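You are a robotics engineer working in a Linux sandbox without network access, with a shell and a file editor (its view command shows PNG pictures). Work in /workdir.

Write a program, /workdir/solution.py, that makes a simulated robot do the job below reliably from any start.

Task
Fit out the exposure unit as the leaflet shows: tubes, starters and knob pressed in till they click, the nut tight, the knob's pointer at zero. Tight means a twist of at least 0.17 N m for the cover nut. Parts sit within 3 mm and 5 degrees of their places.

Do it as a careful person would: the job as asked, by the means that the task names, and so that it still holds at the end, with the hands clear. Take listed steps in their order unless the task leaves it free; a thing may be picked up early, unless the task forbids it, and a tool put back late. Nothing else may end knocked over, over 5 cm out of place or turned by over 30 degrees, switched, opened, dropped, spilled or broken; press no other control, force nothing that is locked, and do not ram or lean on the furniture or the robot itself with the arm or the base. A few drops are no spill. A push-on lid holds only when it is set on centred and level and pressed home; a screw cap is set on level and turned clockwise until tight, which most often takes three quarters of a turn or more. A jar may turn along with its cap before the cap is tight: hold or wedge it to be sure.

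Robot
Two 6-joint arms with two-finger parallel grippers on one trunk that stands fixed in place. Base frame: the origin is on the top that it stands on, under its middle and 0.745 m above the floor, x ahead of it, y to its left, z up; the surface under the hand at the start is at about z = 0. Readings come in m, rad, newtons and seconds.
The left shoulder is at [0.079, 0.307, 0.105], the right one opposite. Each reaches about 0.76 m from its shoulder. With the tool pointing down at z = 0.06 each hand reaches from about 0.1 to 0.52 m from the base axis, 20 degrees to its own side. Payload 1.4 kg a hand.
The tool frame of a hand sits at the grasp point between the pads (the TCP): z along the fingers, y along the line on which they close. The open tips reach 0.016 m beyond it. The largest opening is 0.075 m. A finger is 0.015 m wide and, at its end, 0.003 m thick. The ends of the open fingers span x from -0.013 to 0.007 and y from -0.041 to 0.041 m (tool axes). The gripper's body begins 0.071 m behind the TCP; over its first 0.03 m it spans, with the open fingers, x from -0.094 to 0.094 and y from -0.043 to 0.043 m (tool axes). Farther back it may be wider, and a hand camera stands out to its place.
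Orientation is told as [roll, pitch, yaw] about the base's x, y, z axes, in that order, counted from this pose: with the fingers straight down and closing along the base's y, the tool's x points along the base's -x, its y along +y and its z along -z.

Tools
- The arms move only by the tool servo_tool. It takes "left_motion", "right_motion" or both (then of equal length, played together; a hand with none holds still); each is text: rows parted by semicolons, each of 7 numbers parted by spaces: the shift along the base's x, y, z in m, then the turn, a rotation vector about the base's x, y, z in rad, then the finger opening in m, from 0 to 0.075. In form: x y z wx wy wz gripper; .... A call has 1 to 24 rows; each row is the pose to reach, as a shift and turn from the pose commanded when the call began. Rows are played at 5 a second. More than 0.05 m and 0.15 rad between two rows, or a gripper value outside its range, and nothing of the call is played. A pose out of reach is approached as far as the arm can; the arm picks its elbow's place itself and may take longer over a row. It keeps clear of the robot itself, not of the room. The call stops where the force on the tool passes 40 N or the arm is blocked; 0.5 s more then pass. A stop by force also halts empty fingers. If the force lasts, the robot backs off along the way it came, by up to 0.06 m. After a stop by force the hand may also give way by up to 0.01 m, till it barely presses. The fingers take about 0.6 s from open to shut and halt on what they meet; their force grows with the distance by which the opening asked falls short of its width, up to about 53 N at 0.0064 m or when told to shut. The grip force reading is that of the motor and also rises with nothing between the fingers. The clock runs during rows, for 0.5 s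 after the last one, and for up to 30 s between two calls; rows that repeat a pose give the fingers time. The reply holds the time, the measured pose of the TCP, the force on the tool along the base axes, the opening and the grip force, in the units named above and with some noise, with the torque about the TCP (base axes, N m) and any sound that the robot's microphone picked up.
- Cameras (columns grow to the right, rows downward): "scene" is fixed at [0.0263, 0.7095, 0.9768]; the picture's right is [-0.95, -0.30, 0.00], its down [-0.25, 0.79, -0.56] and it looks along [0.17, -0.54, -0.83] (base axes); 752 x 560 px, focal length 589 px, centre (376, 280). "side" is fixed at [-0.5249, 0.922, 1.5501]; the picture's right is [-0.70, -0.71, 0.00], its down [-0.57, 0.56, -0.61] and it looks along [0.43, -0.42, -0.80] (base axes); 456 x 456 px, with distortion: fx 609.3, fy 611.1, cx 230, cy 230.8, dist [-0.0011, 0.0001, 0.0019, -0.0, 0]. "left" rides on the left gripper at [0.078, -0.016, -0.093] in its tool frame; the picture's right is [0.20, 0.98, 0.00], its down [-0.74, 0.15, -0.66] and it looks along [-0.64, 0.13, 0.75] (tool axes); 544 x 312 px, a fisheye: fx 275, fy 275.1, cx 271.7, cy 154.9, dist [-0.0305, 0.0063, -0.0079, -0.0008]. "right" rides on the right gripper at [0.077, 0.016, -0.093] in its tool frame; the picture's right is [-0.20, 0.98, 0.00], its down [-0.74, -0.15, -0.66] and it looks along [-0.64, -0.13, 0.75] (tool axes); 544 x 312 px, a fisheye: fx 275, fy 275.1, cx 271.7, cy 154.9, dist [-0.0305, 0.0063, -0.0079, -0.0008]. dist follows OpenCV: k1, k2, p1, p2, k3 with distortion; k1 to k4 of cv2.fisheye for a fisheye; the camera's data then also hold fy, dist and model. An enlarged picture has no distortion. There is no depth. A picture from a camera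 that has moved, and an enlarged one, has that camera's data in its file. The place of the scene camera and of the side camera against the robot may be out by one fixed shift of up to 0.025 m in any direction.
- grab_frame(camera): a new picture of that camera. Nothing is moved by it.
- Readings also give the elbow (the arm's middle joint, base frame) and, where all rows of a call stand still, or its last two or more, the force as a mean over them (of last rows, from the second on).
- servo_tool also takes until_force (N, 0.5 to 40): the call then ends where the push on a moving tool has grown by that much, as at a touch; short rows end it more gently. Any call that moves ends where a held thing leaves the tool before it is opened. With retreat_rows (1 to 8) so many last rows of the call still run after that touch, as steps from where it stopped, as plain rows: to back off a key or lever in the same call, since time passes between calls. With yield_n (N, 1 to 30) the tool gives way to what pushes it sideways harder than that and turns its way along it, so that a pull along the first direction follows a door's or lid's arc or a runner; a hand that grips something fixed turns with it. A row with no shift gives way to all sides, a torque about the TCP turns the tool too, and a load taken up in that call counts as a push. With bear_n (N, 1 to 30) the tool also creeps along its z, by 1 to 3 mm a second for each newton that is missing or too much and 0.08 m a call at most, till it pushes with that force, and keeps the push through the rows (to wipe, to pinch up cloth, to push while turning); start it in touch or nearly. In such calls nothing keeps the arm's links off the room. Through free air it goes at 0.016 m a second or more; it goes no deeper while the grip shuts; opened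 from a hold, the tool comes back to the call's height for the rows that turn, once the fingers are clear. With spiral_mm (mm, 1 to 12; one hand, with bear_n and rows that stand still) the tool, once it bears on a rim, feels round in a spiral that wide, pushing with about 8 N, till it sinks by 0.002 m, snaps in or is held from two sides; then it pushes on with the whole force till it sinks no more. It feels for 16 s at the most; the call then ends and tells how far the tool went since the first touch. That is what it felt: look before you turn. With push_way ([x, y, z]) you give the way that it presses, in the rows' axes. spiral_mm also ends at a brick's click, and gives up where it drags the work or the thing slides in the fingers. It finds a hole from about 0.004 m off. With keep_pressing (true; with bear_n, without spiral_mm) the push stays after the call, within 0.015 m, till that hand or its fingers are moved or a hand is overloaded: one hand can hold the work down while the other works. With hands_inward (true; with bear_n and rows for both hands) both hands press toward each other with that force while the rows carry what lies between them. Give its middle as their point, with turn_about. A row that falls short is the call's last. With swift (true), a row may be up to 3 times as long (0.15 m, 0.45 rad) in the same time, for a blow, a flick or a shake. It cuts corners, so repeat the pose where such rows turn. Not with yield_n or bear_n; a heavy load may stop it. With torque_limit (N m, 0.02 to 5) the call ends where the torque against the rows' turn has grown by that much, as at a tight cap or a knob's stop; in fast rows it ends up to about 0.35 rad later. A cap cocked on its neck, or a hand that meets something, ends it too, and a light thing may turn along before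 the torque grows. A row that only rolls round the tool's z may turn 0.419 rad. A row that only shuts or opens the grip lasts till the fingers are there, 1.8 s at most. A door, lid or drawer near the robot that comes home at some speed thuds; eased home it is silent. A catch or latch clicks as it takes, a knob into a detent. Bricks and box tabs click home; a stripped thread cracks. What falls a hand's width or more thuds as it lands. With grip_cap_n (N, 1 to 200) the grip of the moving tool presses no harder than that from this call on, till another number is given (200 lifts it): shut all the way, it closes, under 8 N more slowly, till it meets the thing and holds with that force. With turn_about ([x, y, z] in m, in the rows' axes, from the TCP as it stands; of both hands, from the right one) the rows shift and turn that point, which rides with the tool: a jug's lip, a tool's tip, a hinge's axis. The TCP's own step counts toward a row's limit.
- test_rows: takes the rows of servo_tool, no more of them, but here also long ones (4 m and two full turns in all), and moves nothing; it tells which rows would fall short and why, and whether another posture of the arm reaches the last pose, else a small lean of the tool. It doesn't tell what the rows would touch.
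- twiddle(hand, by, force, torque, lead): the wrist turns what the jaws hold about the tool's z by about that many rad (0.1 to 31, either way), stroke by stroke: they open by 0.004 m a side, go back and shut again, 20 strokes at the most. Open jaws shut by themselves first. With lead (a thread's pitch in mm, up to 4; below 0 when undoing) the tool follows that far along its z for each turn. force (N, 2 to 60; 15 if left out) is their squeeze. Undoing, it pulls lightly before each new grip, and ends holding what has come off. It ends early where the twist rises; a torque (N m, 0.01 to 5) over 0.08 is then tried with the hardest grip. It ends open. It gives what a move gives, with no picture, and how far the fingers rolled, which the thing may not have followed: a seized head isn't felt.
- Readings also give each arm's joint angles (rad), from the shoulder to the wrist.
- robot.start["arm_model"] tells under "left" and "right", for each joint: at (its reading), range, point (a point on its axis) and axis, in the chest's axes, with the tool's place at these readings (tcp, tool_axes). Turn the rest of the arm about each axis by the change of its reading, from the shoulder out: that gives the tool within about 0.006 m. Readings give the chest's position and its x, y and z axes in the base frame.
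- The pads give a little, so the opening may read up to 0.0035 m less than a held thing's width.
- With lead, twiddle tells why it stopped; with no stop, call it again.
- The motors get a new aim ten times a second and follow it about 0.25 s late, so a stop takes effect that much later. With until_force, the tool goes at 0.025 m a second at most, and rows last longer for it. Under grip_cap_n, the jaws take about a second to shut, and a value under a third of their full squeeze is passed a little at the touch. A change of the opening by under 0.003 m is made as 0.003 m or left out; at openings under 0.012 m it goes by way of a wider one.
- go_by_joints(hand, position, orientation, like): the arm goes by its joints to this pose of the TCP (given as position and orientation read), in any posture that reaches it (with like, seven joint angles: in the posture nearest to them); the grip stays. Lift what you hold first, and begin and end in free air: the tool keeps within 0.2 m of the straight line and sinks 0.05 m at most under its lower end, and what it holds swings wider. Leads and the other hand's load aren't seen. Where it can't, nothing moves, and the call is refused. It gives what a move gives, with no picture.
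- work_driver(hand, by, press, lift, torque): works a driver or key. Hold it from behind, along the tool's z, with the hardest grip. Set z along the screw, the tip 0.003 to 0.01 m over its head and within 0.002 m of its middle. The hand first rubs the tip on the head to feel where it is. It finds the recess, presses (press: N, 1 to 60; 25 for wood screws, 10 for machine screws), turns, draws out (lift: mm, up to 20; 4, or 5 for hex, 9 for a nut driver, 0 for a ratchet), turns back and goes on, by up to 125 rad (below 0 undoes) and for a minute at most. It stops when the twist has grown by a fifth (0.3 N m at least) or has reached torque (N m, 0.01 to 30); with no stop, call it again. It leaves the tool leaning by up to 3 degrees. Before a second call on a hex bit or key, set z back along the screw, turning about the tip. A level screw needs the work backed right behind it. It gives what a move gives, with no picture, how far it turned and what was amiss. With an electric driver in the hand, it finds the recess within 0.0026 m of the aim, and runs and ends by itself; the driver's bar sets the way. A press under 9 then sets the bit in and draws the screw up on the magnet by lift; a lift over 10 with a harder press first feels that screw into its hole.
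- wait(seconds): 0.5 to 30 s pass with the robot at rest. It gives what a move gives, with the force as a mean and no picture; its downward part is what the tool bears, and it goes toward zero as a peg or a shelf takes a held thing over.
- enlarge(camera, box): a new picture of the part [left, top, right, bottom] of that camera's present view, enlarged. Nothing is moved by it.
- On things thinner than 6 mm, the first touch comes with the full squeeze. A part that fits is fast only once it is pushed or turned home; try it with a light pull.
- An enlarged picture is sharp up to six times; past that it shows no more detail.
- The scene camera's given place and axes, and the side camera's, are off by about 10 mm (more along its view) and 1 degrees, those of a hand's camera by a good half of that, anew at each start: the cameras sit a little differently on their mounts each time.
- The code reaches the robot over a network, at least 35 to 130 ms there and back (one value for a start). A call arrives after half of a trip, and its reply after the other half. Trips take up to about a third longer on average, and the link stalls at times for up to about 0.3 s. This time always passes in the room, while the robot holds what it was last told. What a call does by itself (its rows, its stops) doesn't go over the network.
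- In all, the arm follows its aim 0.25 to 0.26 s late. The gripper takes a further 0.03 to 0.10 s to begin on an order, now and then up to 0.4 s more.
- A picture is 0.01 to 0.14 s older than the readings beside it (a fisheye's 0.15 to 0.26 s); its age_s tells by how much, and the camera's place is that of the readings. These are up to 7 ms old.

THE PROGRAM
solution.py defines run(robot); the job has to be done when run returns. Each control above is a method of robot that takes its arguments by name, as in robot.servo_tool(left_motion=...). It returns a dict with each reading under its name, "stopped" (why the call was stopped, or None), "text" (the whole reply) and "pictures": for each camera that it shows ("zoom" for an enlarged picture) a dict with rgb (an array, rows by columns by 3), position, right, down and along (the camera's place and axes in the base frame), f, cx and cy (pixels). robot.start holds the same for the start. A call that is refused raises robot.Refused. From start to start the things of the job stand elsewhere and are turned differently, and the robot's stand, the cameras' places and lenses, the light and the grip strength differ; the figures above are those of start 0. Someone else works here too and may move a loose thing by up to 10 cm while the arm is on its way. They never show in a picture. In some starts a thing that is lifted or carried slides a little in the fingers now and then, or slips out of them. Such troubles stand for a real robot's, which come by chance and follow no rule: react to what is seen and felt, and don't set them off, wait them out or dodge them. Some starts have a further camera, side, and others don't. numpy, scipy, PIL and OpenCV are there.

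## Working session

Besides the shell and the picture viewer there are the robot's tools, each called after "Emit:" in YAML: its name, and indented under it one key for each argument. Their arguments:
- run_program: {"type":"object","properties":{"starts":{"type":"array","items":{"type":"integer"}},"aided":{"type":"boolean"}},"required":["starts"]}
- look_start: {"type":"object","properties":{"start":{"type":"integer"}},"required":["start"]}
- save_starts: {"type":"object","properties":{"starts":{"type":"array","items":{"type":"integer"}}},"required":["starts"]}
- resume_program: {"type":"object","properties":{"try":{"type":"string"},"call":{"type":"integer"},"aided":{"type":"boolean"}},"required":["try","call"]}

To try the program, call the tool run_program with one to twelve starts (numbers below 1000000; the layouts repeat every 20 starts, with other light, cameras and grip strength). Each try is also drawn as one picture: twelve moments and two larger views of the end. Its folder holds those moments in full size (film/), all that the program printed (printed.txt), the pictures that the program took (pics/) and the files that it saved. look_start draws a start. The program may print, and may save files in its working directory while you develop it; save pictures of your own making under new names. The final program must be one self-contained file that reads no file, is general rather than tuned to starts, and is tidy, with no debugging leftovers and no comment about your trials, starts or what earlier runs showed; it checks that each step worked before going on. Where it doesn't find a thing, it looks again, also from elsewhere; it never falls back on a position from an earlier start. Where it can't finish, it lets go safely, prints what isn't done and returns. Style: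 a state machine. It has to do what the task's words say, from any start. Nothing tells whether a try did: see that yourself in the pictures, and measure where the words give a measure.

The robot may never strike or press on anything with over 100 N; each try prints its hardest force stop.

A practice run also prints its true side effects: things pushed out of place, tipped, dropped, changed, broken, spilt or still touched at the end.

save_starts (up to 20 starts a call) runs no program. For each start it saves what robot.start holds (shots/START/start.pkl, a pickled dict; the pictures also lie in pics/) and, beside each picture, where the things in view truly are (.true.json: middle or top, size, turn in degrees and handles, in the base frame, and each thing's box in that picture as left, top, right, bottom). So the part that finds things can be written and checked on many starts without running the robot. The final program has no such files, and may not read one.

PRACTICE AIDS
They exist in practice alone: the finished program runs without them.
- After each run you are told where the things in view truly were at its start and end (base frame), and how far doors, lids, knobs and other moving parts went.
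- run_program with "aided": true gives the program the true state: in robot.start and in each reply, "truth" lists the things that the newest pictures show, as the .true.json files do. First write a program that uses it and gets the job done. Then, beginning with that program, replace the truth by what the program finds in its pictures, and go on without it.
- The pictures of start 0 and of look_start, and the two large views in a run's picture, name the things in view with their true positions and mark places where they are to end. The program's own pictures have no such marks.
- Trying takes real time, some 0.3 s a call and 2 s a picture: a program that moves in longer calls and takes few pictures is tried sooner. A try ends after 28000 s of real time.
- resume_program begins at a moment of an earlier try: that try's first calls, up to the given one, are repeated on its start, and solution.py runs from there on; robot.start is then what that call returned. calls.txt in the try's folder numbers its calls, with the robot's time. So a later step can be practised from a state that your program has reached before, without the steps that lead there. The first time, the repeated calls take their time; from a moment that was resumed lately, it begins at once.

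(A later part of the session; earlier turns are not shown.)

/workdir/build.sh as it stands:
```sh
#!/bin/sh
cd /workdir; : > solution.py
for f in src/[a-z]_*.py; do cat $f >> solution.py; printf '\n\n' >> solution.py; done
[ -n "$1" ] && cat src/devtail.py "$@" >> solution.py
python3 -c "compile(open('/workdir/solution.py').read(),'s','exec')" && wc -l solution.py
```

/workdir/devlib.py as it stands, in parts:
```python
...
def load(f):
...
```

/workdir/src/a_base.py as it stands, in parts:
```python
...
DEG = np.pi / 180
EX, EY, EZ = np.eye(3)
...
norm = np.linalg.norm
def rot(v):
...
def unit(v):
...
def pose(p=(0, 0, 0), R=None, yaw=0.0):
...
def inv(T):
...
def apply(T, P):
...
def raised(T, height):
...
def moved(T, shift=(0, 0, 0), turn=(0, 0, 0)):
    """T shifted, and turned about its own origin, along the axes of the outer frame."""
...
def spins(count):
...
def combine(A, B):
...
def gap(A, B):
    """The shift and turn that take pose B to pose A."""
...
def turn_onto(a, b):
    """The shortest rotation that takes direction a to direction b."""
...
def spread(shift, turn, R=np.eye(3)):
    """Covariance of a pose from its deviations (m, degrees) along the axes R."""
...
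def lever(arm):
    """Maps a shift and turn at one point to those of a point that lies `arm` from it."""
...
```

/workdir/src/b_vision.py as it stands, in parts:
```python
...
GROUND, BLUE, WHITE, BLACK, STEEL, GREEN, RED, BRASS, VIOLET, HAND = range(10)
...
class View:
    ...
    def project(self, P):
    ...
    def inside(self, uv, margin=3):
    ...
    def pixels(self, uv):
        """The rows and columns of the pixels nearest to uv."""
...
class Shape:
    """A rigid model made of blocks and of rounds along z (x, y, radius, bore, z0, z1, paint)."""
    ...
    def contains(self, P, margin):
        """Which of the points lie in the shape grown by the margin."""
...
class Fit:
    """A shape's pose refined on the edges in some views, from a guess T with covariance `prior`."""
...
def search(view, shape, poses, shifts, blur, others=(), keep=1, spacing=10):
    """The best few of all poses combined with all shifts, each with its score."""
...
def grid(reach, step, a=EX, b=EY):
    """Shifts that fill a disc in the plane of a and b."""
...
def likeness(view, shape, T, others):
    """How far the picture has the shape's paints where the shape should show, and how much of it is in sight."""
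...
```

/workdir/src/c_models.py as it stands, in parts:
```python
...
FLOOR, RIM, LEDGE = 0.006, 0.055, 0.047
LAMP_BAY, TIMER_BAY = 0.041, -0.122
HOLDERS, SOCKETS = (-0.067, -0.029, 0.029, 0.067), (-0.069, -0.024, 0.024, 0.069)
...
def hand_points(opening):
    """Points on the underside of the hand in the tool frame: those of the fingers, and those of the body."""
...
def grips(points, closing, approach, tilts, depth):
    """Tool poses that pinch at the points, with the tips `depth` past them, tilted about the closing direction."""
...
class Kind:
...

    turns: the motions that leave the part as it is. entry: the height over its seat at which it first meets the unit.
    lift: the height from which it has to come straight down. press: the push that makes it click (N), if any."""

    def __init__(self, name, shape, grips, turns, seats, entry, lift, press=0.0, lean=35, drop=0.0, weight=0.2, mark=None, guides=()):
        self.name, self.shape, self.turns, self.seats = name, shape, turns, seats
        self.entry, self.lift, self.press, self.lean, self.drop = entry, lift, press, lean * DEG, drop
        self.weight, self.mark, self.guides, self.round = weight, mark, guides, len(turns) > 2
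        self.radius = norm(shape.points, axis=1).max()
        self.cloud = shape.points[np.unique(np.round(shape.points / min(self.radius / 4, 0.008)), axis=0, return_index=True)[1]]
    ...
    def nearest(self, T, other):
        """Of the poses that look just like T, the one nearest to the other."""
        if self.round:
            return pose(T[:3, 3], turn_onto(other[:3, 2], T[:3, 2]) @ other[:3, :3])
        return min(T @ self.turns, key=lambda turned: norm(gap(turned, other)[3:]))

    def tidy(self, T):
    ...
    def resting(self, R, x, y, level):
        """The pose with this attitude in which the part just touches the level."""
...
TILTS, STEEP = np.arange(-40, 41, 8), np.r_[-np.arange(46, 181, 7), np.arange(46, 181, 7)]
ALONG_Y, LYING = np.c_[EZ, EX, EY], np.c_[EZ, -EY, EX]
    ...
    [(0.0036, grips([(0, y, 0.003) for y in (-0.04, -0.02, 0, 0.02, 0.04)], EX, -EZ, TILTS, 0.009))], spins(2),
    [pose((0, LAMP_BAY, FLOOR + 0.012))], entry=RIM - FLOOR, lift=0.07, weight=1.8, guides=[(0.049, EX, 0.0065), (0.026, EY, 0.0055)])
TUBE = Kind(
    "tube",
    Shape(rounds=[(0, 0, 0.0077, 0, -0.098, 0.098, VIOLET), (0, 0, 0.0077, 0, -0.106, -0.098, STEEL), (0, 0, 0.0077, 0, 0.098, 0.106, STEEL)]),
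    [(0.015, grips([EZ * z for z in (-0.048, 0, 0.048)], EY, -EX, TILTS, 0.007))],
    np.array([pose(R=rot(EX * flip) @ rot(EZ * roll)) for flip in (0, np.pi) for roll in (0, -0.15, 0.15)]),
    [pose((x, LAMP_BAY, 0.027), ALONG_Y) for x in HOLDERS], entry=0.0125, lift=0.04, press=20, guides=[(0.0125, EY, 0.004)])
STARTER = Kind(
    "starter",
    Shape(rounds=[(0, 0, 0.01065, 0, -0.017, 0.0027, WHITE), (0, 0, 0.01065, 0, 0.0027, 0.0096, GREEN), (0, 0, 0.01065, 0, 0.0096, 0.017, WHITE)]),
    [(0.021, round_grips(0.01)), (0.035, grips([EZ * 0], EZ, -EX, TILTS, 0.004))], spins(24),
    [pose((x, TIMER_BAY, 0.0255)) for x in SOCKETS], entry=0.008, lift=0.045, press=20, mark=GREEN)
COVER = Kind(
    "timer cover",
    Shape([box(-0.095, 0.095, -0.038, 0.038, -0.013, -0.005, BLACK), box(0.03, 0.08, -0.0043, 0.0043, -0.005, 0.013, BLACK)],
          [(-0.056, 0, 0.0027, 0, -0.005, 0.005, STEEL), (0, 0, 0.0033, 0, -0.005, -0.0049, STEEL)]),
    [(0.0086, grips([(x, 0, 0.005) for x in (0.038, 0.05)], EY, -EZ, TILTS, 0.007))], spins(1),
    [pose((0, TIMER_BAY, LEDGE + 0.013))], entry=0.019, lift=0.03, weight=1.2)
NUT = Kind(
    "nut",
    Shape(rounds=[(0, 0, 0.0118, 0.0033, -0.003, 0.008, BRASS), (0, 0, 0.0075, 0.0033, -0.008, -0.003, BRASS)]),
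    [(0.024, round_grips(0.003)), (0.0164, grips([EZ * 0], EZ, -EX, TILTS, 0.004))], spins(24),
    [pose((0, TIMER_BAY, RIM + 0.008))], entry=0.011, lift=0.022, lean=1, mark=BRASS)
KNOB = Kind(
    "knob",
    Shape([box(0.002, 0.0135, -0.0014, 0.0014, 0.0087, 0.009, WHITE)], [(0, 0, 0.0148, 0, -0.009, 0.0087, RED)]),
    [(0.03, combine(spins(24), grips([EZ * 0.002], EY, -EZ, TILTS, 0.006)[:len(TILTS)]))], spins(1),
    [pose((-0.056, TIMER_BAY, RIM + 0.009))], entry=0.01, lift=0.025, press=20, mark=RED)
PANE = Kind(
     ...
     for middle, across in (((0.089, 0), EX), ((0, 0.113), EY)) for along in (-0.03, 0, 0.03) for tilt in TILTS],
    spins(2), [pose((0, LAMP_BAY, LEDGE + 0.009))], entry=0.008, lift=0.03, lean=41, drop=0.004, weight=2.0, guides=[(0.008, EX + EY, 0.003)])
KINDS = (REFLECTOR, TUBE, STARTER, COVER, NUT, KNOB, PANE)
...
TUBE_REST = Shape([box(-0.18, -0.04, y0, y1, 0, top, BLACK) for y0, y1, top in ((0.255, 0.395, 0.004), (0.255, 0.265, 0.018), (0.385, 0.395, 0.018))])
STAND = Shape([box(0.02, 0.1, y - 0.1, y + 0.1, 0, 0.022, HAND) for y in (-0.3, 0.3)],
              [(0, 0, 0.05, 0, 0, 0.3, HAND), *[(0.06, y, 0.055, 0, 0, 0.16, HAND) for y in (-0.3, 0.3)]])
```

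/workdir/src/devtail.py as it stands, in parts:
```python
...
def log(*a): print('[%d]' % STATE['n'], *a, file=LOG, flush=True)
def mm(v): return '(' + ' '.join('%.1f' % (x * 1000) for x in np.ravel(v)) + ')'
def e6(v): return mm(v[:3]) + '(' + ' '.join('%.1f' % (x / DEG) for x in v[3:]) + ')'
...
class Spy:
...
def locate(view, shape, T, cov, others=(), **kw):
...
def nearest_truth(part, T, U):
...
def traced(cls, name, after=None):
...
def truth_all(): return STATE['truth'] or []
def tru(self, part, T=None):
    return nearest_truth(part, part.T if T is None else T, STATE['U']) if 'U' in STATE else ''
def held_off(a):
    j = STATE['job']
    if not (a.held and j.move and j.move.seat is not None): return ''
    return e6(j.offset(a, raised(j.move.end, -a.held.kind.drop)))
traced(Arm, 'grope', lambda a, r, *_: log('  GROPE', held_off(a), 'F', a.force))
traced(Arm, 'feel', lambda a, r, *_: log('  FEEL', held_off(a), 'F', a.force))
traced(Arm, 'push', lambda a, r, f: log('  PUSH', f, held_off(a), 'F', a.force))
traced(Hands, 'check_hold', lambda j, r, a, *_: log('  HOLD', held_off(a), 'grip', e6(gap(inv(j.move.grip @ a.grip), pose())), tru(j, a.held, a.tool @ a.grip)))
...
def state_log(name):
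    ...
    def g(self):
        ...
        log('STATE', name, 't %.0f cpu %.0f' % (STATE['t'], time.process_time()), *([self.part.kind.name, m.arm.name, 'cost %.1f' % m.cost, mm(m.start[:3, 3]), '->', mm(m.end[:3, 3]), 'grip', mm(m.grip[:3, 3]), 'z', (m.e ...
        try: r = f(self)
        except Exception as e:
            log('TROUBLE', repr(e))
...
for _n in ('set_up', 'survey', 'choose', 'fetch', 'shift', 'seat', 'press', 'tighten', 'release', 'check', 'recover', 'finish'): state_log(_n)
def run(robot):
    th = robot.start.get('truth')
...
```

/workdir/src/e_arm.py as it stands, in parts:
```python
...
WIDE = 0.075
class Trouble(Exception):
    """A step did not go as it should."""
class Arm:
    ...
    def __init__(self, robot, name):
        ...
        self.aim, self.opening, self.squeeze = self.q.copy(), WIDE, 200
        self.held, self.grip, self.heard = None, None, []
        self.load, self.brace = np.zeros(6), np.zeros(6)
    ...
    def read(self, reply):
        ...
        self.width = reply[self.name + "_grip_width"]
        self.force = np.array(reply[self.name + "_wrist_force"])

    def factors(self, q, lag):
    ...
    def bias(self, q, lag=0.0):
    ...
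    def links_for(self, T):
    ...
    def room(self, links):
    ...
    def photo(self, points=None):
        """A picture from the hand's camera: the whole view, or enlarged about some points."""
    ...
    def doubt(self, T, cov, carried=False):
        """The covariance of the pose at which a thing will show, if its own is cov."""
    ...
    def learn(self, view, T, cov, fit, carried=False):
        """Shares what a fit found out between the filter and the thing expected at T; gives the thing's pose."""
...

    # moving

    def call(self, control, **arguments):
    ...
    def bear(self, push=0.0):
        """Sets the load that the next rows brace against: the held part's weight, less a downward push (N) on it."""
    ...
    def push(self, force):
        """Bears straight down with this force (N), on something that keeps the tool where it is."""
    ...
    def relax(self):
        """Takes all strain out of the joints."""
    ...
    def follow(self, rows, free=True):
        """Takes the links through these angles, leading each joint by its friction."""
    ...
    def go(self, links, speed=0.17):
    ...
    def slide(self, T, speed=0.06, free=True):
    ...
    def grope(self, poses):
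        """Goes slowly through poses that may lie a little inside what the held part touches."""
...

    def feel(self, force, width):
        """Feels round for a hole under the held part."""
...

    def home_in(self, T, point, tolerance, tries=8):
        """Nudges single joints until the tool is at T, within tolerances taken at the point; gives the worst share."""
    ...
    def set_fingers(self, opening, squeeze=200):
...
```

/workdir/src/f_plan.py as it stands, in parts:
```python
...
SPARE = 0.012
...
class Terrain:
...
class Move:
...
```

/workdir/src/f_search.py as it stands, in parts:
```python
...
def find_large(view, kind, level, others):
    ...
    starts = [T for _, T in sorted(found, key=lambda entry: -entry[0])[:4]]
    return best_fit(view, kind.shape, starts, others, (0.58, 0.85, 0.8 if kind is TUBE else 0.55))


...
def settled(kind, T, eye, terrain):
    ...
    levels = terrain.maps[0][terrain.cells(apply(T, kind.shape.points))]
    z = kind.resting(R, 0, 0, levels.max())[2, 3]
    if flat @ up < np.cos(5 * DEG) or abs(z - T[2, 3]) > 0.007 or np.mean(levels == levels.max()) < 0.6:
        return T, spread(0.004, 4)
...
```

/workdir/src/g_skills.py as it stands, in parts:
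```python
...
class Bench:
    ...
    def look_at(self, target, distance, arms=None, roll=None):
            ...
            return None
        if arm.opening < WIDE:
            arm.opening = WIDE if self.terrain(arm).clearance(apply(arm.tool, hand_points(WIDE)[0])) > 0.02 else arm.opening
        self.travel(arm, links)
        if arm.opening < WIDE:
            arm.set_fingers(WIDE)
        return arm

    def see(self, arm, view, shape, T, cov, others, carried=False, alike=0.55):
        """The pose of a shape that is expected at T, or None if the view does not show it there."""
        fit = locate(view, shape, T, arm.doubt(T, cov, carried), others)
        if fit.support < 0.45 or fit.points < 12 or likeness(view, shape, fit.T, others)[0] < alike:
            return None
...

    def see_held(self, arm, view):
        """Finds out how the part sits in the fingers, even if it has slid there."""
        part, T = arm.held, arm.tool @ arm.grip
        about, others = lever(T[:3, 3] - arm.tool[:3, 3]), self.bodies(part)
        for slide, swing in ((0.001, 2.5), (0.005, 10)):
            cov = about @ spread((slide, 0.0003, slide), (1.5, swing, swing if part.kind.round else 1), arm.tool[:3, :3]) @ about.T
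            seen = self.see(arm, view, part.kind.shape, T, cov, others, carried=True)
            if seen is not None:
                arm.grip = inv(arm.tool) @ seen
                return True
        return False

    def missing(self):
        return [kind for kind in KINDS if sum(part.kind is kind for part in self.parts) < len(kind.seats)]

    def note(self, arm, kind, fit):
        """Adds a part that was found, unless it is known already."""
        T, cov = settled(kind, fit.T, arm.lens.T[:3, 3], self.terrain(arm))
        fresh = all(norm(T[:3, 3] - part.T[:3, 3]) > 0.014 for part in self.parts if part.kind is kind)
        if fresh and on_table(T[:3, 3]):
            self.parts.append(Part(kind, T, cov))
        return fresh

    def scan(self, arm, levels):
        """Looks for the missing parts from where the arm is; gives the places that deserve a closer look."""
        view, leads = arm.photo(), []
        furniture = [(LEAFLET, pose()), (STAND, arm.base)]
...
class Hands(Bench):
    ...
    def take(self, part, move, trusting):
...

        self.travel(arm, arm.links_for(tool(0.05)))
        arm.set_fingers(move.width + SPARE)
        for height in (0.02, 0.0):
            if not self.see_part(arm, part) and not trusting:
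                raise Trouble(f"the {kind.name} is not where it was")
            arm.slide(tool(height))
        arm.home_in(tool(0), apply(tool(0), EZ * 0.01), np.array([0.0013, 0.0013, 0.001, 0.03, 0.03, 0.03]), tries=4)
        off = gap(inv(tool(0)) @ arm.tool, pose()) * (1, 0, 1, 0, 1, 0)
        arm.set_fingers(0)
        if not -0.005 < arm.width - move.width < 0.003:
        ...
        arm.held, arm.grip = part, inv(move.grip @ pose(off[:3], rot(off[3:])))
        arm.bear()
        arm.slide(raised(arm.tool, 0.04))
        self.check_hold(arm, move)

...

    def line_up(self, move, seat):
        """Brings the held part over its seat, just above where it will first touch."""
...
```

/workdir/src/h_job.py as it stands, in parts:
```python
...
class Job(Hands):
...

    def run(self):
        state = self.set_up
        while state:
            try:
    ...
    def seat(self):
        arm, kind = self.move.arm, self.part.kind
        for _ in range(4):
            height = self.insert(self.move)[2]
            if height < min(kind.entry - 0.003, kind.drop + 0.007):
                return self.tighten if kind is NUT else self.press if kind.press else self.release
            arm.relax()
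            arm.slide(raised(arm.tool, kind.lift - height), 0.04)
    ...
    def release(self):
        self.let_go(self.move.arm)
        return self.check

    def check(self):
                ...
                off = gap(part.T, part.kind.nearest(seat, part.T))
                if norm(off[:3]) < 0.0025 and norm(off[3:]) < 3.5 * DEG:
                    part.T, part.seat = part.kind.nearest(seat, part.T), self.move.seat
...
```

View /tmp/m.png

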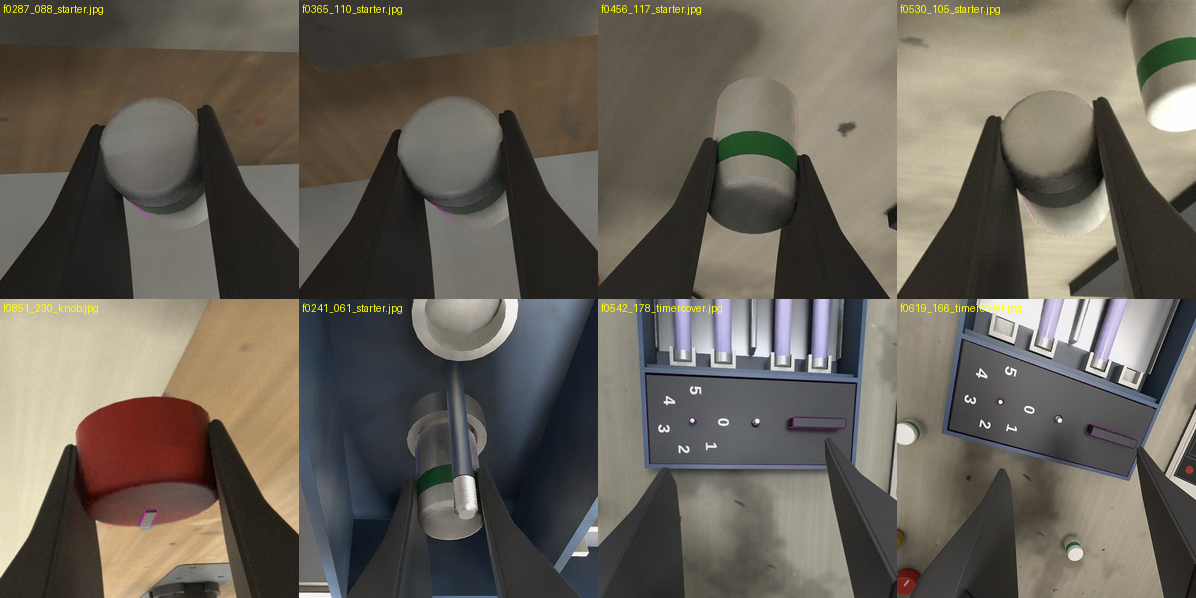

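```bash
cd /workdir && sed -n 152,171p runs/010_start16/log.txt | grep -v "fit f" | cut -c1-150; grep -E "GROPE|PUSH|snap|pop" runs/010_start9/log.txt | sed -n 2,16p | cut -c1-110; python3 -c "
import pickle,numpy as np
s=pickle.load(open('shots/0/start.pkl','rb')); print(np.round(s['arm_model']['left']['range'],2).tolist())"; grep -E "fit f.*timercover" runs/010_start9/log.txt | head -3 | cut -c1-120; sed -n 695,727p runs/010_start16/log.txt | grep -vE "fit f" | cut -c1-150
```

```text
[231]   slide left (1.3 0.1 -14.5)(-0.7 -0.0 0.2) left (0.2 0.8 0.3)(0.1 0.2 0.4) F [ 0.9 -1.3  2.5]
[232]   HOLD (-0.3 -1.0 24.3)(-0.0 0.0 -0.4) grip (1.2 -0.1 0.5)(-0.2 -0.5 0.4) truth-est (0.3 1.0 -2.3) yaw -91.0 tilt 3
[234]   TEXT servo_tool {} None ['heard: snap']
[234]   GROPE (0.0 -0.9 3.1)(-0.9 0.0 -0.2) F [-0.4 -0.4  6.8]
[234] STATE press t 672 cpu 164
[235]   PUSH 12 (0.8 -1.1 3.5)(-1.2 -0.0 -0.1) F [-0.9 -1.3 18.9]
[236]   PUSH 18 (-1.0 -2.0 1.9)(-1.5 -0.0 -0.0) F [-1.2 -0.8 24.2]
[237]   PUSH 23 (-1.4 -3.0 -0.1)(-1.7 -0.0 -0.1) F [-1.  -0.4 26.1]
[238]   PUSH 28 (-1.2 -3.7 0.2)(-2.0 -0.0 -0.1) F [-1.4 -0.2 30.7]
[239]   PUSH 32 (-1.0 -3.9 0.5)(-2.0 0.0 -0.2) F [-1.9 -1.6 36.3]
[240]   PUSH 0 (0.4 -0.4 2.9)(-0.9 0.0 -0.1) F [-1.9  0.9  5.4]
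[240] TROUBLE Trouble('the tube did not click')
[240] STATE recover
[241]   TEXT servo_tool {} None ['heard: pop']
[245]   slide left (-1.7 -0.6 -23.6)(0.0 -0.0 -0.1) left (-0.6 -0.2 1.4)(0.1 -0.2 0.4) F [0.4 0.3 1.8]
[246]   GROPE (-125.1 27.1 -17.4)(-0.4 0.0 -7.3) F [-0.3  1.3  8.6]
[248]   fingers left (0.026500000000000003,) width 0.0265 0.1 moved (-0.0 0.2 0.0)(-0.0 -0.0 0.1)
[121]   GROPE (-0.2 2.4 2.7)(0.3 -0.0 0.3) F [ 1.8 -1.7  3.1]
[122]   PUSH 12 (0.6 1.9 3.3)(-0.2 -0.0 0.2) F [-0.7 -1.6 14. ]
[123]   TEXT servo_tool {} None ['heard: snap']
[123]   PUSH 18 (0.8 3.7 3.8)(-0.2 -0.0 0.2) F [-0.5  0.5 21.1]
[124]   PUSH 23 (-1.6 4.9 1.4)(0.2 0.0 0.2) F [-0.2  0.4 23.6]
[125]   PUSH 0 (-0.2 3.5 2.7)(-0.3 -0.0 0.1) F [0.5 0.3 0.3]
[159]   GROPE (-0.6 1.0 2.6)(0.6 -0.0 0.1) F [ 2.3 -2.4  2.6]
[160]   PUSH 12 (-0.0 1.1 3.8)(0.6 -0.0 0.1) F [ 1.  -1.8 13.6]
[161]   TEXT servo_tool {} None ['heard: snap']
[161]   PUSH 18 (0.4 2.2 4.6)(0.5 -0.0 0.2) F [-0.4 -1.7 20.1]
[162]   PUSH 23 (-1.5 3.3 3.4)(0.9 -0.0 0.1) F [-1.1  0.4 23.1]
[163]   PUSH 0 (-0.9 2.4 2.8)(0.3 -0.0 0.1) F [ 0.4 -1.   1.6]
[197]   GROPE (-0.0 2.7 3.0)(0.4 -0.0 0.2) F [ 2.6 -2.2  3.6]
[198]   PUSH 12 (0.5 2.5 3.8)(0.1 -0.0 0.1) F [ 1.8 -1.7 14.2]
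[199]   TEXT servo_tool {} None ['heard: snap']
[[-2.58, 3.02], [-1.54, 2.06], [0.0, 0.0], [0.03, 3.05], [-1.54, 1.54], [0.03, 3.11], [-2.06, 2.06]]
[430]   fit f0430_129_timercover sup 0.67 n 197 moved (0.3 0.8 -0.3)(-1.1 0.3 0.1) pri (4.1 4.1 1.1) post (0.4 0.1 0.4)
[432]   fit f0432_130_timercover sup 0.69 n 166 moved (0.3 -0.1 -0.5)(0.1 0.0 -0.1) pri (1.7 1.7 0.9) post (0.4 0.1 0.3)
[437]   fit f0437_131_timercover sup 0.72 n 128 moved (-0.5 -0.1 -0.1)(0.5 0.1 0.3) pri (1.1 0.7 1.8) post (0.4 0.2 0.3)
[808]   GROPE (-0.7 2.9 10.6)(0.8 -1.4 -0.0) F [-0.4 -1.7 10.8]
[809]   TEXT servo_tool {'bear_n': 8, 'spiral_mm': 4, 'push_way': [0, 0, -1]} None ['the left tool went since the first touch: [0.0003, 0.0005, 0.0002
[809]   FEEL (-0.3 2.8 10.0)(1.1 -4.5 -0.0) F [-1.1 -0.8 10.1]
[811]   slide left (0.0 0.0 12.0)(0.0 0.0 0.0) left (10.1 -3.2 12.8)(-0.6 -2.8 0.0) F [-3.4  2.3 -1.7]
[816]   HOLD (-13.1 4.0 6.2)(1.2 4.2 0.0) grip (-2.2 0.0 2.2)(1.0 1.0 -0.4) truth-est (2.1 -0.0 -0.2) yaw -113.0 tilt 4
[817]   slide left (12.1 -3.7 7.9)(-1.2 -4.2 -0.0) left (12.0 -4.3 8.0)(-0.6 -3.3 -0.5) F [ 0.4 -1.5  2.8]
[818]   HOLD (-13.2 4.3 6.1)(0.4 3.3 0.0) grip (-2.1 -0.0 2.1)(0.8 1.1 -0.4) truth-est (2.2 -0.3 -0.1) yaw -113.0 tilt 3
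[822]   home left (13.3 -4.3 7.9)(-0.4 -3.3 -0.0) -> (-0.0 1.0 0.6)(1.9 0.8 1.2) in 4
[823]   HOLD (-0.5 -1.2 13.4)(-1.8 -0.7 -0.0) grip (-2.2 0.0 2.2)(0.9 1.0 -0.4) truth-est (1.5 0.2 0.6) yaw -114.0 tilt 2
[825]   home left (0.5 1.2 0.6)(1.8 0.7 0.0) -> (-0.0 -0.3 0.1)(1.2 0.9 0.6) in 2
[826]   GROPE (-0.5 -0.9 5.1)(0.0 -0.2 -0.0) F [-0.6 -1.4 11.9]
[826] STATE tighten t 1861 cpu 298
[827]   TEXT twiddle {'hand': 'left', 'by': 12, 'lead': 1.0, 'torque': 0.25} the arm has no room for the strokes ['fingers rolled: 0.908', 'strokes: 5
[828]   TEXT twiddle {'hand': 'left', 'by': 12, 'lead': 1.0, 'torque': 0.25} the arm has no room for the strokes ['fingers rolled: 0.052', 'strokes: 3
[828] STATE release t 1941 cpu 298
[830]   fingers left (0.0335,) width 0.0335 0.4 moved (-0.9 0.9 0.2)(-0.0 0.1 0.0)
[831] STATE check t 1946 cpu 298
[836]   fingers left (0.075,) width 0.0750 0.0 moved (-0.0 -0.1 0.4)(-0.1 -0.0 0.1)
[836]  LOOK (0.0 -122.0 63.0) left
[838] TROUBLE Trouble('the nut does not sit in its place')
[838]  RESULT nut truth-est (2.0 0.0 6.0) yaw -157.0 tilt 0
[838] STATE recover
```

```bash
cd /workdir
python3 - <<'E'
import re
def sub(path, a, b, n=1):
    s=open(path).read(); assert a in s, (path, a[:60]); open(path,'w').write(s.replace(a,b) if n==0 else s.replace(a,b,n))
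c='src/c_models.py'
sub(c,'''    turns: the motions that leave the part as it is. entry: the height over its seat at which it first meets the unit.
    lift: the height from which it has to come straight down. press: the push that makes it click (N), if any."""

    def __init__(self, name, shape, grips, turns, seats, entry, lift, press=0.0, lean=35, drop=0.0, weight=0.2, mark=None, guides=()):
        self.name, self.shape, self.turns, self.seats = name, shape, turns, seats
        self.entry, self.lift, self.press, self.lean, self.drop = entry, lift, press, lean * DEG, drop
        self.weight, self.mark, self.guides, self.round = weight, mark, guides, len(turns) > 2
''','''    turns: the motions that leave the part as it is. mark: the paint by which a small part is spotted.
    Heights over the seat: from `lift` it comes straight down, at `entry` it first meets the unit, under `home` it is
    in, and at `drop` it is let go. guides: the rims that it has to pass (height, direction, dip, leeway).
    A part without guides is a round fit: a peg, or else it has a bore that goes over a pin."""

    def __init__(self, name, shape, grips, turns, seats, lift, entry, home, drop=0.0, guides=(), peg=False, clicks=False,
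                 lean=35, weight=0.2, mark=None):
        self.name, self.shape, self.turns, self.seats = name, shape, turns, seats
        self.lift, self.entry, self.home, self.drop = lift, entry, home, drop
        self.guides, self.peg, self.clicks, self.lean = guides, peg, clicks, lean * DEG
        self.weight, self.mark, self.round = weight, mark, len(turns) > 2
''')
sub(c,'''        if self.round:
            return pose(T[:3, 3], turn_onto(other[:3, 2], T[:3, 2]) @ other[:3, :3])
        return min(T @ self.turns, key=lambda turned: norm(gap(turned, other)[3:]))
''','''        T = min(T @ self.turns, key=lambda turned: norm(turned[:3, 2 * self.round:3] - other[:3, 2 * self.round:3]))
        return pose(T[:3, 3], turn_onto(other[:3, 2], T[:3, 2]) @ other[:3, :3]) if self.round else T
''')
sub(c,"entry=RIM - FLOOR, lift=0.07, weight=1.8, guides=[(0.049, EX, 0.0065), (0.026, EY, 0.0055)])",
 "lift=0.07, entry=RIM - FLOOR, home=0.006, weight=1.8,\n    guides=[(0.049, EX, 0.0065, 0.003), (0.026, EY, 0.0055, 0.003)])")
sub(c,"[(0, 0, 0.0077, 0, -0.098, 0.098, VIOLET), (0, 0, 0.0077, 0, -0.106, -0.098, STEEL), (0, 0, 0.0077, 0, 0.098, 0.106, STEEL)]",
 "[(0, 0, 0.00785, 0, -0.098, 0.098, VIOLET), (0, 0, 0.00785, 0, -0.106, -0.098, STEEL), (0, 0, 0.00785, 0, 0.098, 0.106, STEEL)]")
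sub(c,"[pose((x, LAMP_BAY, 0.027), ALONG_Y) for x in HOLDERS], entry=0.0125, lift=0.04, press=20, guides=[(0.0125, EY, 0.004)])",
 "[pose((x, LAMP_BAY, 0.0277), ALONG_Y) for x in HOLDERS], lift=0.04, entry=0.012, home=0.005, clicks=True,\n    guides=[(0.012, EY, 0.0045, 0.005)])")
sub(c,"entry=0.008, lift=0.045, press=20, mark=GREEN)","lift=0.045, entry=0.008, home=0.0045, peg=True, clicks=True, mark=GREEN)")
sub(c,"entry=0.019, lift=0.03, weight=1.2)","lift=0.035, entry=0.019, home=0.004, weight=1.2)")
sub(c,"entry=0.011, lift=0.022, lean=1, mark=BRASS)","lift=0.025, entry=0.011, home=0.008, drop=0.004, lean=25, mark=BRASS)")
sub(c,"entry=0.01, lift=0.025, press=20, mark=RED)","lift=0.025, entry=0.01, home=0.006, clicks=True, mark=RED)")
sub(c,"entry=0.008, lift=0.03, lean=41, drop=0.004, weight=2.0, guides=[(0.008, EX + EY, 0.003)])",
 "lift=0.03, entry=0.008, home=0.0055, drop=0.004, lean=41, weight=2.0,\n    guides=[(0.008, EX + EY, 0.003, 0.003)])")
sub(c,"STAND = Shape(","CRADLE = 0.0113\nSTAND = Shape(")
f='src/f_search.py'
sub(f,'''    z = kind.resting(R, 0, 0, levels.max())[2, 3]
    if flat @ up < np.cos(5 * DEG) or abs(z - T[2, 3]) > 0.007 or''','''    if kind is TUBE and TUBE_REST.contains(apply(T, [(0, 0, -0.065), (0, 0, 0.065)]), 0.012).all():
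        levels = np.array([CRADLE])
    z = kind.resting(R, 0, 0, levels.max())[2, 3]
    if flat @ up < np.cos(5 * DEG) or abs(z - T[2, 3]) > 0.004 + 0.04 * kind.radius or''')
sub(f,"abs(z - T[2, 3]) > 0.004 + 0.04 * kind.radius","abs(z - T[2, 3]) > 0.007 + 0.025 * kind.radius")
sub(f,'''    return best_fit(view, kind.shape, starts, others, (0.58, 0.85, 0.8 if kind is TUBE else 0.55))
''','''    fit = best_fit(view, kind.shape, starts, others, (0.58, 0.85, 0.8 if kind is TUBE else 0.55))
    if fit and kind is TUBE:
        ends = view.project(apply(fit.T, [(0, 0, z) for z in (-0.112, -0.1, 0.1, 0.112)]))
        return fit if (view.inside(ends) & view.open[view.pixels(ends)]).all() else None
    return fit
''')
e='src/e_arm.py'
s=open(e).read(); a=s.index("    def feel("); b=s.index("    def home_in("); open(e,'w').write(s[:a]+s[b:])
sub(e,'''        self.force = np.array(reply[self.name + "_wrist_force"])
''','''        self.force, self.twist = np.array(reply[self.name + "_wrist_force"]), reply[self.name + "_wrist_torque"][2]
''')
sub(e,"self.held, self.grip, self.heard = None, None, []","self.held, self.grip, self.taken, self.heard = None, None, None, []")
sub(e,'''    # moving
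''','''    def allow_for_drift(self):
        """Widens the doubt about the unit's place, as it may slide when it is touched."""
        self.cov[24:30, 24:30] += lever(self.base[:3, 3]) @ spread((0.001, 0.001, 0), (0, 0, 0.4)) @ lever(self.base[:3, 3]).T

    # moving
''')
g='src/g_skills.py'
s=open(g).read()
a=s.index("    def see_held("); b=s.index("    def missing(")
s=s[:a]+'''    def see_held(self, arm, view):
        """Finds out how the part sits in the fingers: still as it was taken, or slid and swung between the pads."""
        kind, tool, others = arm.held.kind, arm.tool, self.bodies(arm.held)

        def belief(T, slide, swing):
            about = lever(T[:3, 3] - apply(tool, 0.01 * EZ))
            return about @ spread((slide, 0.0003, slide), (1, swing, 1), tool[:3, :3]) @ about.T

        T = tool @ arm.taken
        cov = belief(T, 0.001, 1.5)
        fit = locate(view, kind.shape, T, arm.doubt(T, cov, True), others)
        if fit.support < 0.8:
            swings = np.linspace(-10, 10, 21) * min(0.0025 / kind.radius, 5 * DEG)
            poses = [tool @ pose(0.01 * EZ, rot(swing * EY)) @ pose(-0.01 * EZ) @ arm.taken for swing in swings]
            for _, start in search(view, kind.shape, poses, grid(0.014, 0.001, tool[:3, 0], tool[:3, 2]), 3, others, keep=3):
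                wide = belief(start, 0.003, 4)
                slid = Fit([view], kind.shape, start, arm.doubt(start, wide, True), others, widths=(5, 3, 1.5, 1))
                if slid.support > max(fit.support + 0.08, 0.4) and likeness(view, kind.shape, slid.T, others)[0] > 0.55:
                    T, cov, fit, arm.taken = start, wide, slid, inv(tool) @ slid.T
        seen = fit.support > 0.25
        if seen:
            T = arm.learn(view, T, cov, fit, carried=True)
            arm.grip = inv(arm.tool) @ T
        return seen

'''+s[b:]
a=s.index("        self.travel(arm, arm.links_for(tool(0.05)))"); b=s.index("        arm.home_in(tool(0)")
s=s[:a]+'''        self.travel(arm, arm.links_for(tool(0.05)))
        self.open_wide(arm)
        for height in (0.02, 0.0):
            if not self.see_part(arm, part) and not trusting:
                raise Trouble(f"the {kind.name} is not where it was")
            if height:
                arm.set_fingers(move.width + SPARE)
            arm.slide(tool(height))
'''+s[b:]
s=s.replace('''        arm.bear()
        arm.slide(raised(arm.tool, 0.04))
''','''        arm.taken = arm.grip
        arm.bear()
        arm.slide(raised(arm.tool, 0.04))
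''')
s=s.replace('''        if arm.opening < WIDE:
            arm.opening = WIDE if self.terrain(arm).clearance(apply(arm.tool, hand_points(WIDE)[0])) > 0.02 else arm.opening
        self.travel(arm, links)
        if arm.opening < WIDE:
            arm.set_fingers(WIDE)
        return arm
''','''        self.travel(arm, links)
        self.open_wide(arm)
        return arm

    def open_wide(self, arm):
        """Gets the fingers out of the camera's view, if there is room."""
        if arm.opening < WIDE and self.terrain(arm).clearance(apply(arm.tool, hand_points(WIDE)[0])) > 0.007:
            arm.set_fingers(WIDE)
''')
a=s.index("    def line_up(")
s=s[:a]+'''    def past_rims(self, arm, seat):
        """The poses by which one side of the held part dips past each rim and slides to the wall, and the other follows."""
        kind, poses = arm.held.kind, []
        extent = np.abs(kind.shape.points @ seat[:3, :3].T).max(0)
        for height, axes, dip, leeway in kind.guides:
            side = axes * np.where(apply(arm.tool, arm.grip[:3, 3]) > arm.tool[:3, 3], 1, -1)
            tilt = np.cross(EZ, side * dip / extent)
            steps = [(height + dip * axes.sum() + 0.003, -leeway, tilt), (height, -leeway, tilt), (height, leeway + 0.002, tilt),
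                     (max(height - dip, kind.drop), leeway + 0.002, 0 * tilt)]
            poses += [moved(seat, z * EZ + shift * side, turn) for z, shift, turn in steps]
        return poses

    def into_round(self, arm, seat, whim):
        """The poses by which the held part, leaning, hooks the rim of a round fit, slides till that centres it, and rights itself."""
        kind, terrain, options = arm.held.kind, self.terrain(arm, arm.held), []
        foot = pose(kind.shape.lo[2] * EZ)
        for way, most in itertools.product(spins(12)[:, :3, 0], (12 * DEG, 7 * DEG, 0)):
            lean = min(most, 0.005 / (kind.shape.points @ seat[:3, :3].T @ way).max())
            tilt, onward = lean * np.cross(EZ, way), way if kind.peg else -way
            steps = [(0.005, -0.003, tilt), (-0.003, -0.003, tilt), (-0.0035, 0.0045, tilt), (-0.006, 0.001, 0 * tilt)]
            poses = np.array([moved(seat @ foot, (kind.entry + z) * EZ + shift * onward, turn) for z, shift, turn in steps]) @ inv(foot)
            cost = rate(arm, terrain, poses[:3] @ inv(arm.grip), arm.width, 0).max()
            options.append((min(cost, 50) - 25 * lean + whim * CHANCE.random(), list(poses)))
        return min(options, key=lambda option: option[0])[1]

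    def insert(self, move, whim):
        """Lowers the held part into its seat; gives the height at which it came to rest."""
        arm, kind = move.arm, move.arm.held.kind
        seat = raised(move.end, -kind.drop)
        corners = (apply(seat, kind.shape.points)[::7, None] + 0.025 * AROUND).reshape(-1, 3)
        self.travel(arm, arm.links_for(raised(seat, kind.lift) @ inv(arm.grip)))
        self.see_unit(arm, arm.photo())
        self.check_hold(arm, move, corners)
        seat = kind.nearest(seat, arm.tool @ arm.grip)
        poses = self.past_rims(arm, seat) if kind.guides else self.into_round(arm, seat, whim)
        arm.slide(poses[0] @ inv(arm.grip))
        self.check_hold(arm, move, corners)
        if not kind.guides:
            turn = 0.0008 / max(kind.radius, 0.02)
            tolerance = np.array([0.001, 0.001, 0.002, 2 * turn, 2 * turn, 0.1 if kind.round else turn])
            arm.home_in(poses[0] @ inv(arm.grip), apply(poses[0], kind.shape.lo[2] * EZ), tolerance, tries=3)
        arm.heard.clear()
        arm.grope([T @ inv(arm.grip) for T in [*poses[1:], raised(seat, kind.drop - 0.0015)]])
        if kind.home < self.offset(arm, seat)[2] < kind.entry - 0.003:
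            self.jiggle(arm, seat)
        for each in self.arms:
            each.allow_for_drift()
        return self.offset(arm, seat)[2]

    def jiggle(self, arm, seat):
        """Works a part that hangs on an edge round in a small circle."""
        kind = arm.held.kind
        turn = min(0.002 / kind.radius, 2 * DEG)
        ring = [moved(seat, (0.003 * np.cos(a), 0.003 * np.sin(a), kind.drop), turn * np.sin(2.5 * a) * EZ) for a in np.linspace(0, 4 * np.pi, 17)]
        arm.grope([T @ inv(arm.grip) for T in [*ring, raised(seat, kind.drop - 0.0015)]])

    def press_home(self, arm):
        """Presses the held part down until it clicks, and a little more."""

        def clicked():
            return bool(arm.heard) and arm.heard[-1] in ("snap", "click")

        for force in (12, 18, 23, 28, 32):
            done = clicked()
            arm.push(force)
            if done:
                break
        arm.push(0)
        return clicked()
'''
open(g,'w').write(s)
h='src/h_job.py'
sub(h,'''        for _ in range(4):
            height = self.insert(self.move)[2]
            if height < min(kind.entry - 0.003, kind.drop + 0.007):
                return self.tighten if kind is NUT else self.press if kind.press else self.release
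''','''        for attempt in range(2 if kind is TUBE else 4):
            height = self.insert(self.move, 3 * attempt)
            if height < kind.home:
                return self.press if kind.clicks else self.release
''')
sub(h,'''        self.let_go(self.move.arm)
        return self.check
''','''        self.let_go(self.move.arm)
        return self.tighten if self.part.kind is NUT else self.check
''')
sub(h,'''                if norm(off[:3]) < 0.0025 and norm(off[3:]) < 3.5 * DEG:''','''                if norm(off[:2]) < 0.003 and abs(off[2]) < np.clip(0.55 * part.kind.entry, 0.004, 0.0065) and norm(off[3:]) < 4 * DEG:''')
E
cat tr.py | head -40
```

```text
exec(open('/workdir/tp.py').read().split("if __name__")[0])
SKIP=[STARTER,TUBE] if os.environ.get('BIG') else []
for n in map(int,sys.argv[1:]):
    U,parts=truth_parts(json.load(open(f'/workdir/shots/{n}/pics/000_scene.true.json'))['things'])
    b=Job(Fake(n)); b.parts=[Part(k,T,KNOWN) for k,T in parts]
    def put(a,links): a.q=links-a.bias(links); a.q=links-a.bias(a.q); a.aim=a.q.copy()
    for a in b.arms: a.base=pose(-U); put(a,a.parked)
    line='%2d'%n
    for kind in KINDS:
        if kind in SKIP:
            for part,s in zip([p for p in b.parts if p.kind is kind],kind.seats): part.T=s; part.seat=s
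            continue
        line+=' | '+kind.name[:3]
        for part in [p for p in b.parts if p.kind is kind]:
            line+=' '
            for step in range(4):
                try:
                    m=Move(b.arms,[b.terrain(a,part) for a in b.arms],kind,kind.tidy(part.T),[s for s in kind.seats if not any(p.seat is s for p in b.parts)])
                    a=m.arm; put(b.other(a),b.other(a).parked); line+=a.name[0].upper()
                    g=a.links_for(raised(m.start@m.grip,0.05)); w=route(a,b.terrain(a),g)
                    put(a,a.links_for(raised(m.start@m.grip,0.04))); a.held=part; a.grip=inv(m.grip); a.width=m.width
                    g=a.links_for(raised(m.end,kind.lift-kind.drop if m.seat is not None else .03)@m.grip); w=route(a,b.terrain(a,part),g)
                    hi=max(a.tool_at(np.linspace(p,q,9))[:,2,3].max() for p,q in zip([a.links]+w,w))
                    line+='%d/%d/%.0f'%(hi*100,len(w),1000*min(b.terrain(a,part).clearance(apply_all(a.tool_at(np.linspace(p,q,20)),apply(a.grip,kind.cloud))).min() for p,q in zip([a.links]+w,w))); put(a,g); a.held=None
                except Trouble as e: line+='!!'+str(e)[-14:]; a.held=None; part.T=kind.seats[0]; break
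                part.T=m.end
                if m.seat is not None: part.seat=m.seat; part.T=raised(m.end,-kind.drop); break
                if kind.round and m.end[2,2]>0.9: part.T=kind.resting(np.eye(3),*m.end[:2,3],0 if (m.end[0,3]>-0.195 and abs(m.end[1,3])<0.47) else TABLE)
    print(line,flush=True)
```

```bash
cd /workdir && python3 - <<'E'
def sub(path, a, b, n=1):
    s=open(path).read(); assert a in s, (path, a[:60]); open(path,'w').write(s.replace(a,b,n))
g='src/g_skills.py'
s=open(g).read()
s+='''
    def turning_arc(self, part, seat):
        """The arm and its tool poses, five degrees apart, for the best clockwise stroke round a part in its seat."""
        options, round_about = [], combine(seat[None], spins(72)[::-1])
        for arm in self.arms:
            terrain = self.terrain(arm, part)
            for tilt in TILTS[2:-2]:
                tools = round_about @ grips([0.004 * EZ], EY, -EZ, [tilt], 0.006)[0]
                cost = rate(arm, terrain, tools, 2 * part.kind.shape.hi[1] + 0.008, 0.02)
                for first, count in itertools.product(range(72), (7, 13, 19, 25, 31)):
                    k = (first + np.arange(count)) % 72
                    options.append((cost[k].max() + cost[k].mean() + abs(tilt) / 16 + 60 / count, arm, tools[k]))
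        cost, arm, tools = min(options, key=lambda option: option[0])
        if not np.isfinite(cost):
            raise Trouble(f"no way was found to turn the {part.kind.name}")
        return arm, tools
'''
open(g,'w').write(s)
d='src/devtail.py'
sub(d,"traced(Arm, 'feel', lambda a, r, *_: log('  FEEL', held_off(a), 'F', a.force))\n","")
sub(d,"""        try: r = f(self)
""","""        if name in ('choose', 'tighten', 'seat', 'check', 'dial', 'finish'): save_ck(self, name)
        try: r = f(self)
""")
s=open(d).read(); a=s.index("def run(robot):")
s=s[:a]+'''SHARED = {('kind', i): k for i, k in enumerate(KINDS)}
SHARED.update({('seat', i, j): x for i, k in enumerate(KINDS) for j, x in enumerate(k.seats)})
IDS = {id(v): k for k, v in SHARED.items()}
def save_ck(job, name):
    class P(pickle.Pickler):
        def persistent_id(s, o): return ('robot',) if isinstance(o, Spy) else ('cls', o.__name__) if o in (Arm, Part, Move, View, Linkage, Job) else None
    class P(pickle.Pickler):
        def persistent_id(s, o):
            if isinstance(o, Spy): return ('robot',)
            if isinstance(o, type) and o.__name__ in ('Arm', 'Part', 'Move', 'View', 'Linkage', 'Job'): return ('cls', o.__name__)
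            return IDS.get(id(o))
    for a in job.arms: a.lens.rgb = a.lens.channels = a.lens.open = None
    with open('ck_%04d_%s.pkl' % (STATE['n'], name), 'wb') as f: P(f).dump((job, name, {k: STATE[k] for k in ('n', 'k', 'U', 't') if k in STATE}))
def load_ck(path, robot):
    class U(pickle.Unpickler):
        def persistent_load(s, k): return robot if k == ('robot',) else globals()[k[1]] if k[0] == 'cls' else SHARED[k]
    return U(open(path, 'rb')).load()
RESUME = None
def run(robot):
    import resource, glob
    spy = Spy(robot)
    if RESUME:
        t = robot.start['t']; job = None
        for path in RESUME:
            j, name, st = load_ck(path, spy)
            if job is None or abs(st['t'] - t) < abs(STATE['t'] - t): job, first = j, name; STATE.update(st)
        log('RESUMED', first, STATE['t'], t); job.run(getattr(job, first))
    else:
        th = robot.start.get('truth')
        if th: STATE['U'] = np.array([t for t in th if t['name'] == 'exposure unit'][0]['centre']) * (1, 1, 0) + (0, 0, 0.009)
        Job(spy).run()
    print('calls', STATE['n'], 't %.0f cpu %.0f mem %d' % (STATE['t'], time.process_time(), resource.getrusage(0).ru_maxrss / 1000))
'''
s=s.replace("""    class P(pickle.Pickler):
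        def persistent_id(s, o): return ('robot',) if isinstance(o, Spy) else ('cls', o.__name__) if o in (Arm, Part, Move, View, Linkage, Job) else None
""","")
s=s.replace("""def tru(self, part, T=None):
    return nearest_truth(part, part.T if T is None else T, STATE['U']) if 'U' in STATE else ''""","""def tru(self, part, T=None):
    if 'U' not in STATE: return ''
    u = [t for t in truth_all() if t['name'] == 'exposure unit']
    if u: STATE['U'] = np.array(u[0]['centre']) * (1, 1, 0) + (0, 0, 0.009)
    return nearest_truth(part, part.T if T is None else T, STATE['U']) + (' uyaw %s' % u[0]['yaw'] if u and u[0]['yaw'] != -90 else '')""")
open(d,'w').write(s)
sub('src/h_job.py','''    def run(self):
        state = self.set_up
''','''    def run(self, state=None):
        state = state or self.set_up
''')
E
cat > expD.py <<'E'
# experiment: 2 starters, cover, nut, knob with deliberate offsets; nut strokes logged
import os
def next_kind(self):
    return next((k for k in (STARTER, COVER, NUT, KNOB) if len(self.free_seats(k)) > (2 if k is STARTER else 0)), None)
Job.next_kind = next_kind
def missing(self): return [k for k in (STARTER, COVER, NUT, KNOB) if sum(p.kind is k for p in self.parts) < len(k.seats)] if STATE.get('surveyed') else _missing(self)
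_missing = Bench.missing
_ir = Hands.into_round
def into_round(self, arm, seat, whim):
    a = CHANCE.uniform(0, 6.28) + STATE['n']; off = 0.0012 * np.array([np.cos(a), np.sin(a), 0]) * (whim == 0)
    p = _ir(self, arm, moved(seat, off), whim); log('  OFFSET', mm(off), 'lean', e6(gap(p[0], seat))); return p
Hands.into_round = into_round
def nut_truth(arm):
    arm.photo(); return [(t['centre'][2], t['yaw'], t['tilt']) for t in truth_all() if t['name'] in ('cover nut', 'exposure unit')]
def tighten(self):
    part, seat = self.part, NUT.seats[0]
    arm, tools = self.turning_arc(part, seat)
    log('ARC', arm.name, len(tools), 'z', tools[0][:3, 2], 'roll', arm.links_for(tools[[0, -1]])[:, 5])
    self.travel(arm, arm.links_for(raised(tools[0], 0.03)))
    arm.set_fingers(0.034); self.see_unit(arm, arm.photo()); log('NUT', nut_truth(arm))
    arm.slide(tools[0])
    def rep(tag): log('   ', tag, 'twist %.2f' % arm.twist, 'lag', np.round(arm.aim - arm.q, 3), 'F', arm.force, 'off', mm(arm.tool[:3, 3] - tools[0][:3, 3]), 'w %.4f' % arm.width)
    base, seated = {}, False
    for stroke in range(16):
        arm.set_fingers(0, 14)
        for k in range(0, len(tools) - 1, 6):
            arm.follow(arm.links_for(raised(tools[k + 1:k + 7], -0.002)), free=False); rep('turn %d' % k)
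            seated = abs(arm.twist - base.setdefault(k, arm.twist)) > 0.11
            if seated: break
        arm.set_fingers(0.034, 14); log('NUT', nut_truth(arm))
        arm.follow(arm.links_for(tools[k + 5::-1]))
        if seated: break
    limit = [0.3, 0.5, 0.9, 1.5][int(os.getcwd().rsplit('start')[-1]) % 4] if 'start' in os.getcwd() else 0.6
    log('LIMIT', limit, os.getcwd())
    arm.set_fingers(0, 200); q0 = arm.q.copy()
    fine = np.array([moved(tools[0], turn=-a * EZ) for a in np.arange(0.025, 0.08 * len(tools), 0.025)])
    fine[:, :3, 3] = [apply(seat @ pose(yaw=-a) @ inv(seat), tools[0][:3, 3]) for a in np.arange(0.025, 0.08 * len(tools), 0.025)]
    for i, T in enumerate(fine[:40]):
        arm.follow(arm.links_for(T[None]), free=False); rep('fine %.3f yaw %.3f' % (0.025 * (i + 1), gap(arm.tool, tools[0])[5]))
        if abs(arm.twist - base[0]) > limit or 'crack' in arm.heard: break
    arm.relax(); arm.set_fingers(0.034); log('NUT', nut_truth(arm)); arm.go(lifted(arm, arm.links, 0.045), 0.06)
    self.move.arm = arm
    return self.check
Job.tighten = tighten; state_log('tighten')
_sp = Bench.see_part
def see_part(self, arm, part):
    if part.kind is COVER:
        p = arm.photo; arm.photo = lambda *a: STATE.setdefault('v', p(*a))
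        T = part.T; r = _sp(self, arm, part); del arm.photo; v = STATE.pop('v'); pickle.dump((v.rgb, v.T, v.f, v.c, T), open('cover_%d.pkl' % STATE['n'], 'wb')); return r
    return _sp(self, arm, part)
Bench.see_part = see_part
E
./build.sh expD.py && cat > ta.py <<'E'
exec(open('/workdir/tp.py').read().split("if __name__")[0])
for n in map(int,sys.argv[1:]):
    U,parts=truth_parts(json.load(open(f'/workdir/shots/{n}/pics/000_scene.true.json'))['things'])
    b=Job(Fake(n)); b.parts=[Part(COVER,COVER.seats[0],KNOWN),Part(NUT,NUT.seats[0],KNOWN)]
    def put(a,links): a.q=links-a.bias(links); a.q=links-a.bias(a.q); a.aim=a.q.copy()
    for a in b.arms: a.base=pose(-U); put(a,a.parked)
    import time; t=time.time()
    arm,tools=b.turning_arc(b.parts[1],NUT.seats[0]); print(n,U,arm.name,len(tools),tools[0][:3,2],arm.links_for(tools[[0,-1]])[:,5],time.time()-t)
    m=Move(b.arms,[b.terrain(a,b.parts[1]) for a in b.arms],NUT,pose((-0.1,-0.33,0.008)),NUT.seats); a=m.arm; a.held=b.parts[1]; a.grip=inv(m.grip); a.width=m.width; put(a,a.links_for(raised(m.end,.02)@m.grip))
    t=time.time(); p=b.into_round(a,NUT.nearest(NUT.seats[0],m.end),0); print('   ',a.name,m.cost,np.round(gap(p[0],NUT.nearest(NUT.seats[0],m.end)),3),time.time()-t)
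E
python3 ta.py 0 2 3 6 7
```

```text
1893 solution.py
0 [0.33  0.1   0.009] right 31 [-0.0696  0.1205 -0.9903] [-1.2452  1.2734] 0.18182849884033203
    right 0.19272780899285707 [ 0.002 -0.004  0.016  0.181  0.105 -0.   ] 0.10961365699768066
2 [0.38  0.15  0.009] left 25 [ 0.2387  0.1378 -0.9613] [ 1.2305 -0.8577] 0.15163373947143555
    right 0.2474552240508375 [ 0.004 -0.002  0.016  0.105  0.181  0.   ] 0.11233639717102051
3 [0.38  0.25  0.009] left 31 [ 0.0984  0.0984 -0.9903] [ 1.2258 -1.2866] 0.15377402305603027
    left 0.1764249365116876 [ 0.002  0.004  0.016 -0.181  0.105  0.   ] 0.11550354957580566
6 [0.33  0.25  0.009] left 31 [ 0.1066  0.0895 -0.9903] [ 1.2066 -1.2926] 0.15021824836730957
    left 0.1539548795132101 [ 0.004  0.002  0.016 -0.105  0.181 -0.   ] 0.10182976722717285
7 [0.38  0.05  0.009] right 31 [-0.0476  0.1308 -0.9903] [-1.2518  1.2681] 0.15074992179870605
    right 0.16693422095615496 [ 0.002 -0.004  0.016  0.181  0.105 -0.   ] 0.10571002960205078
```

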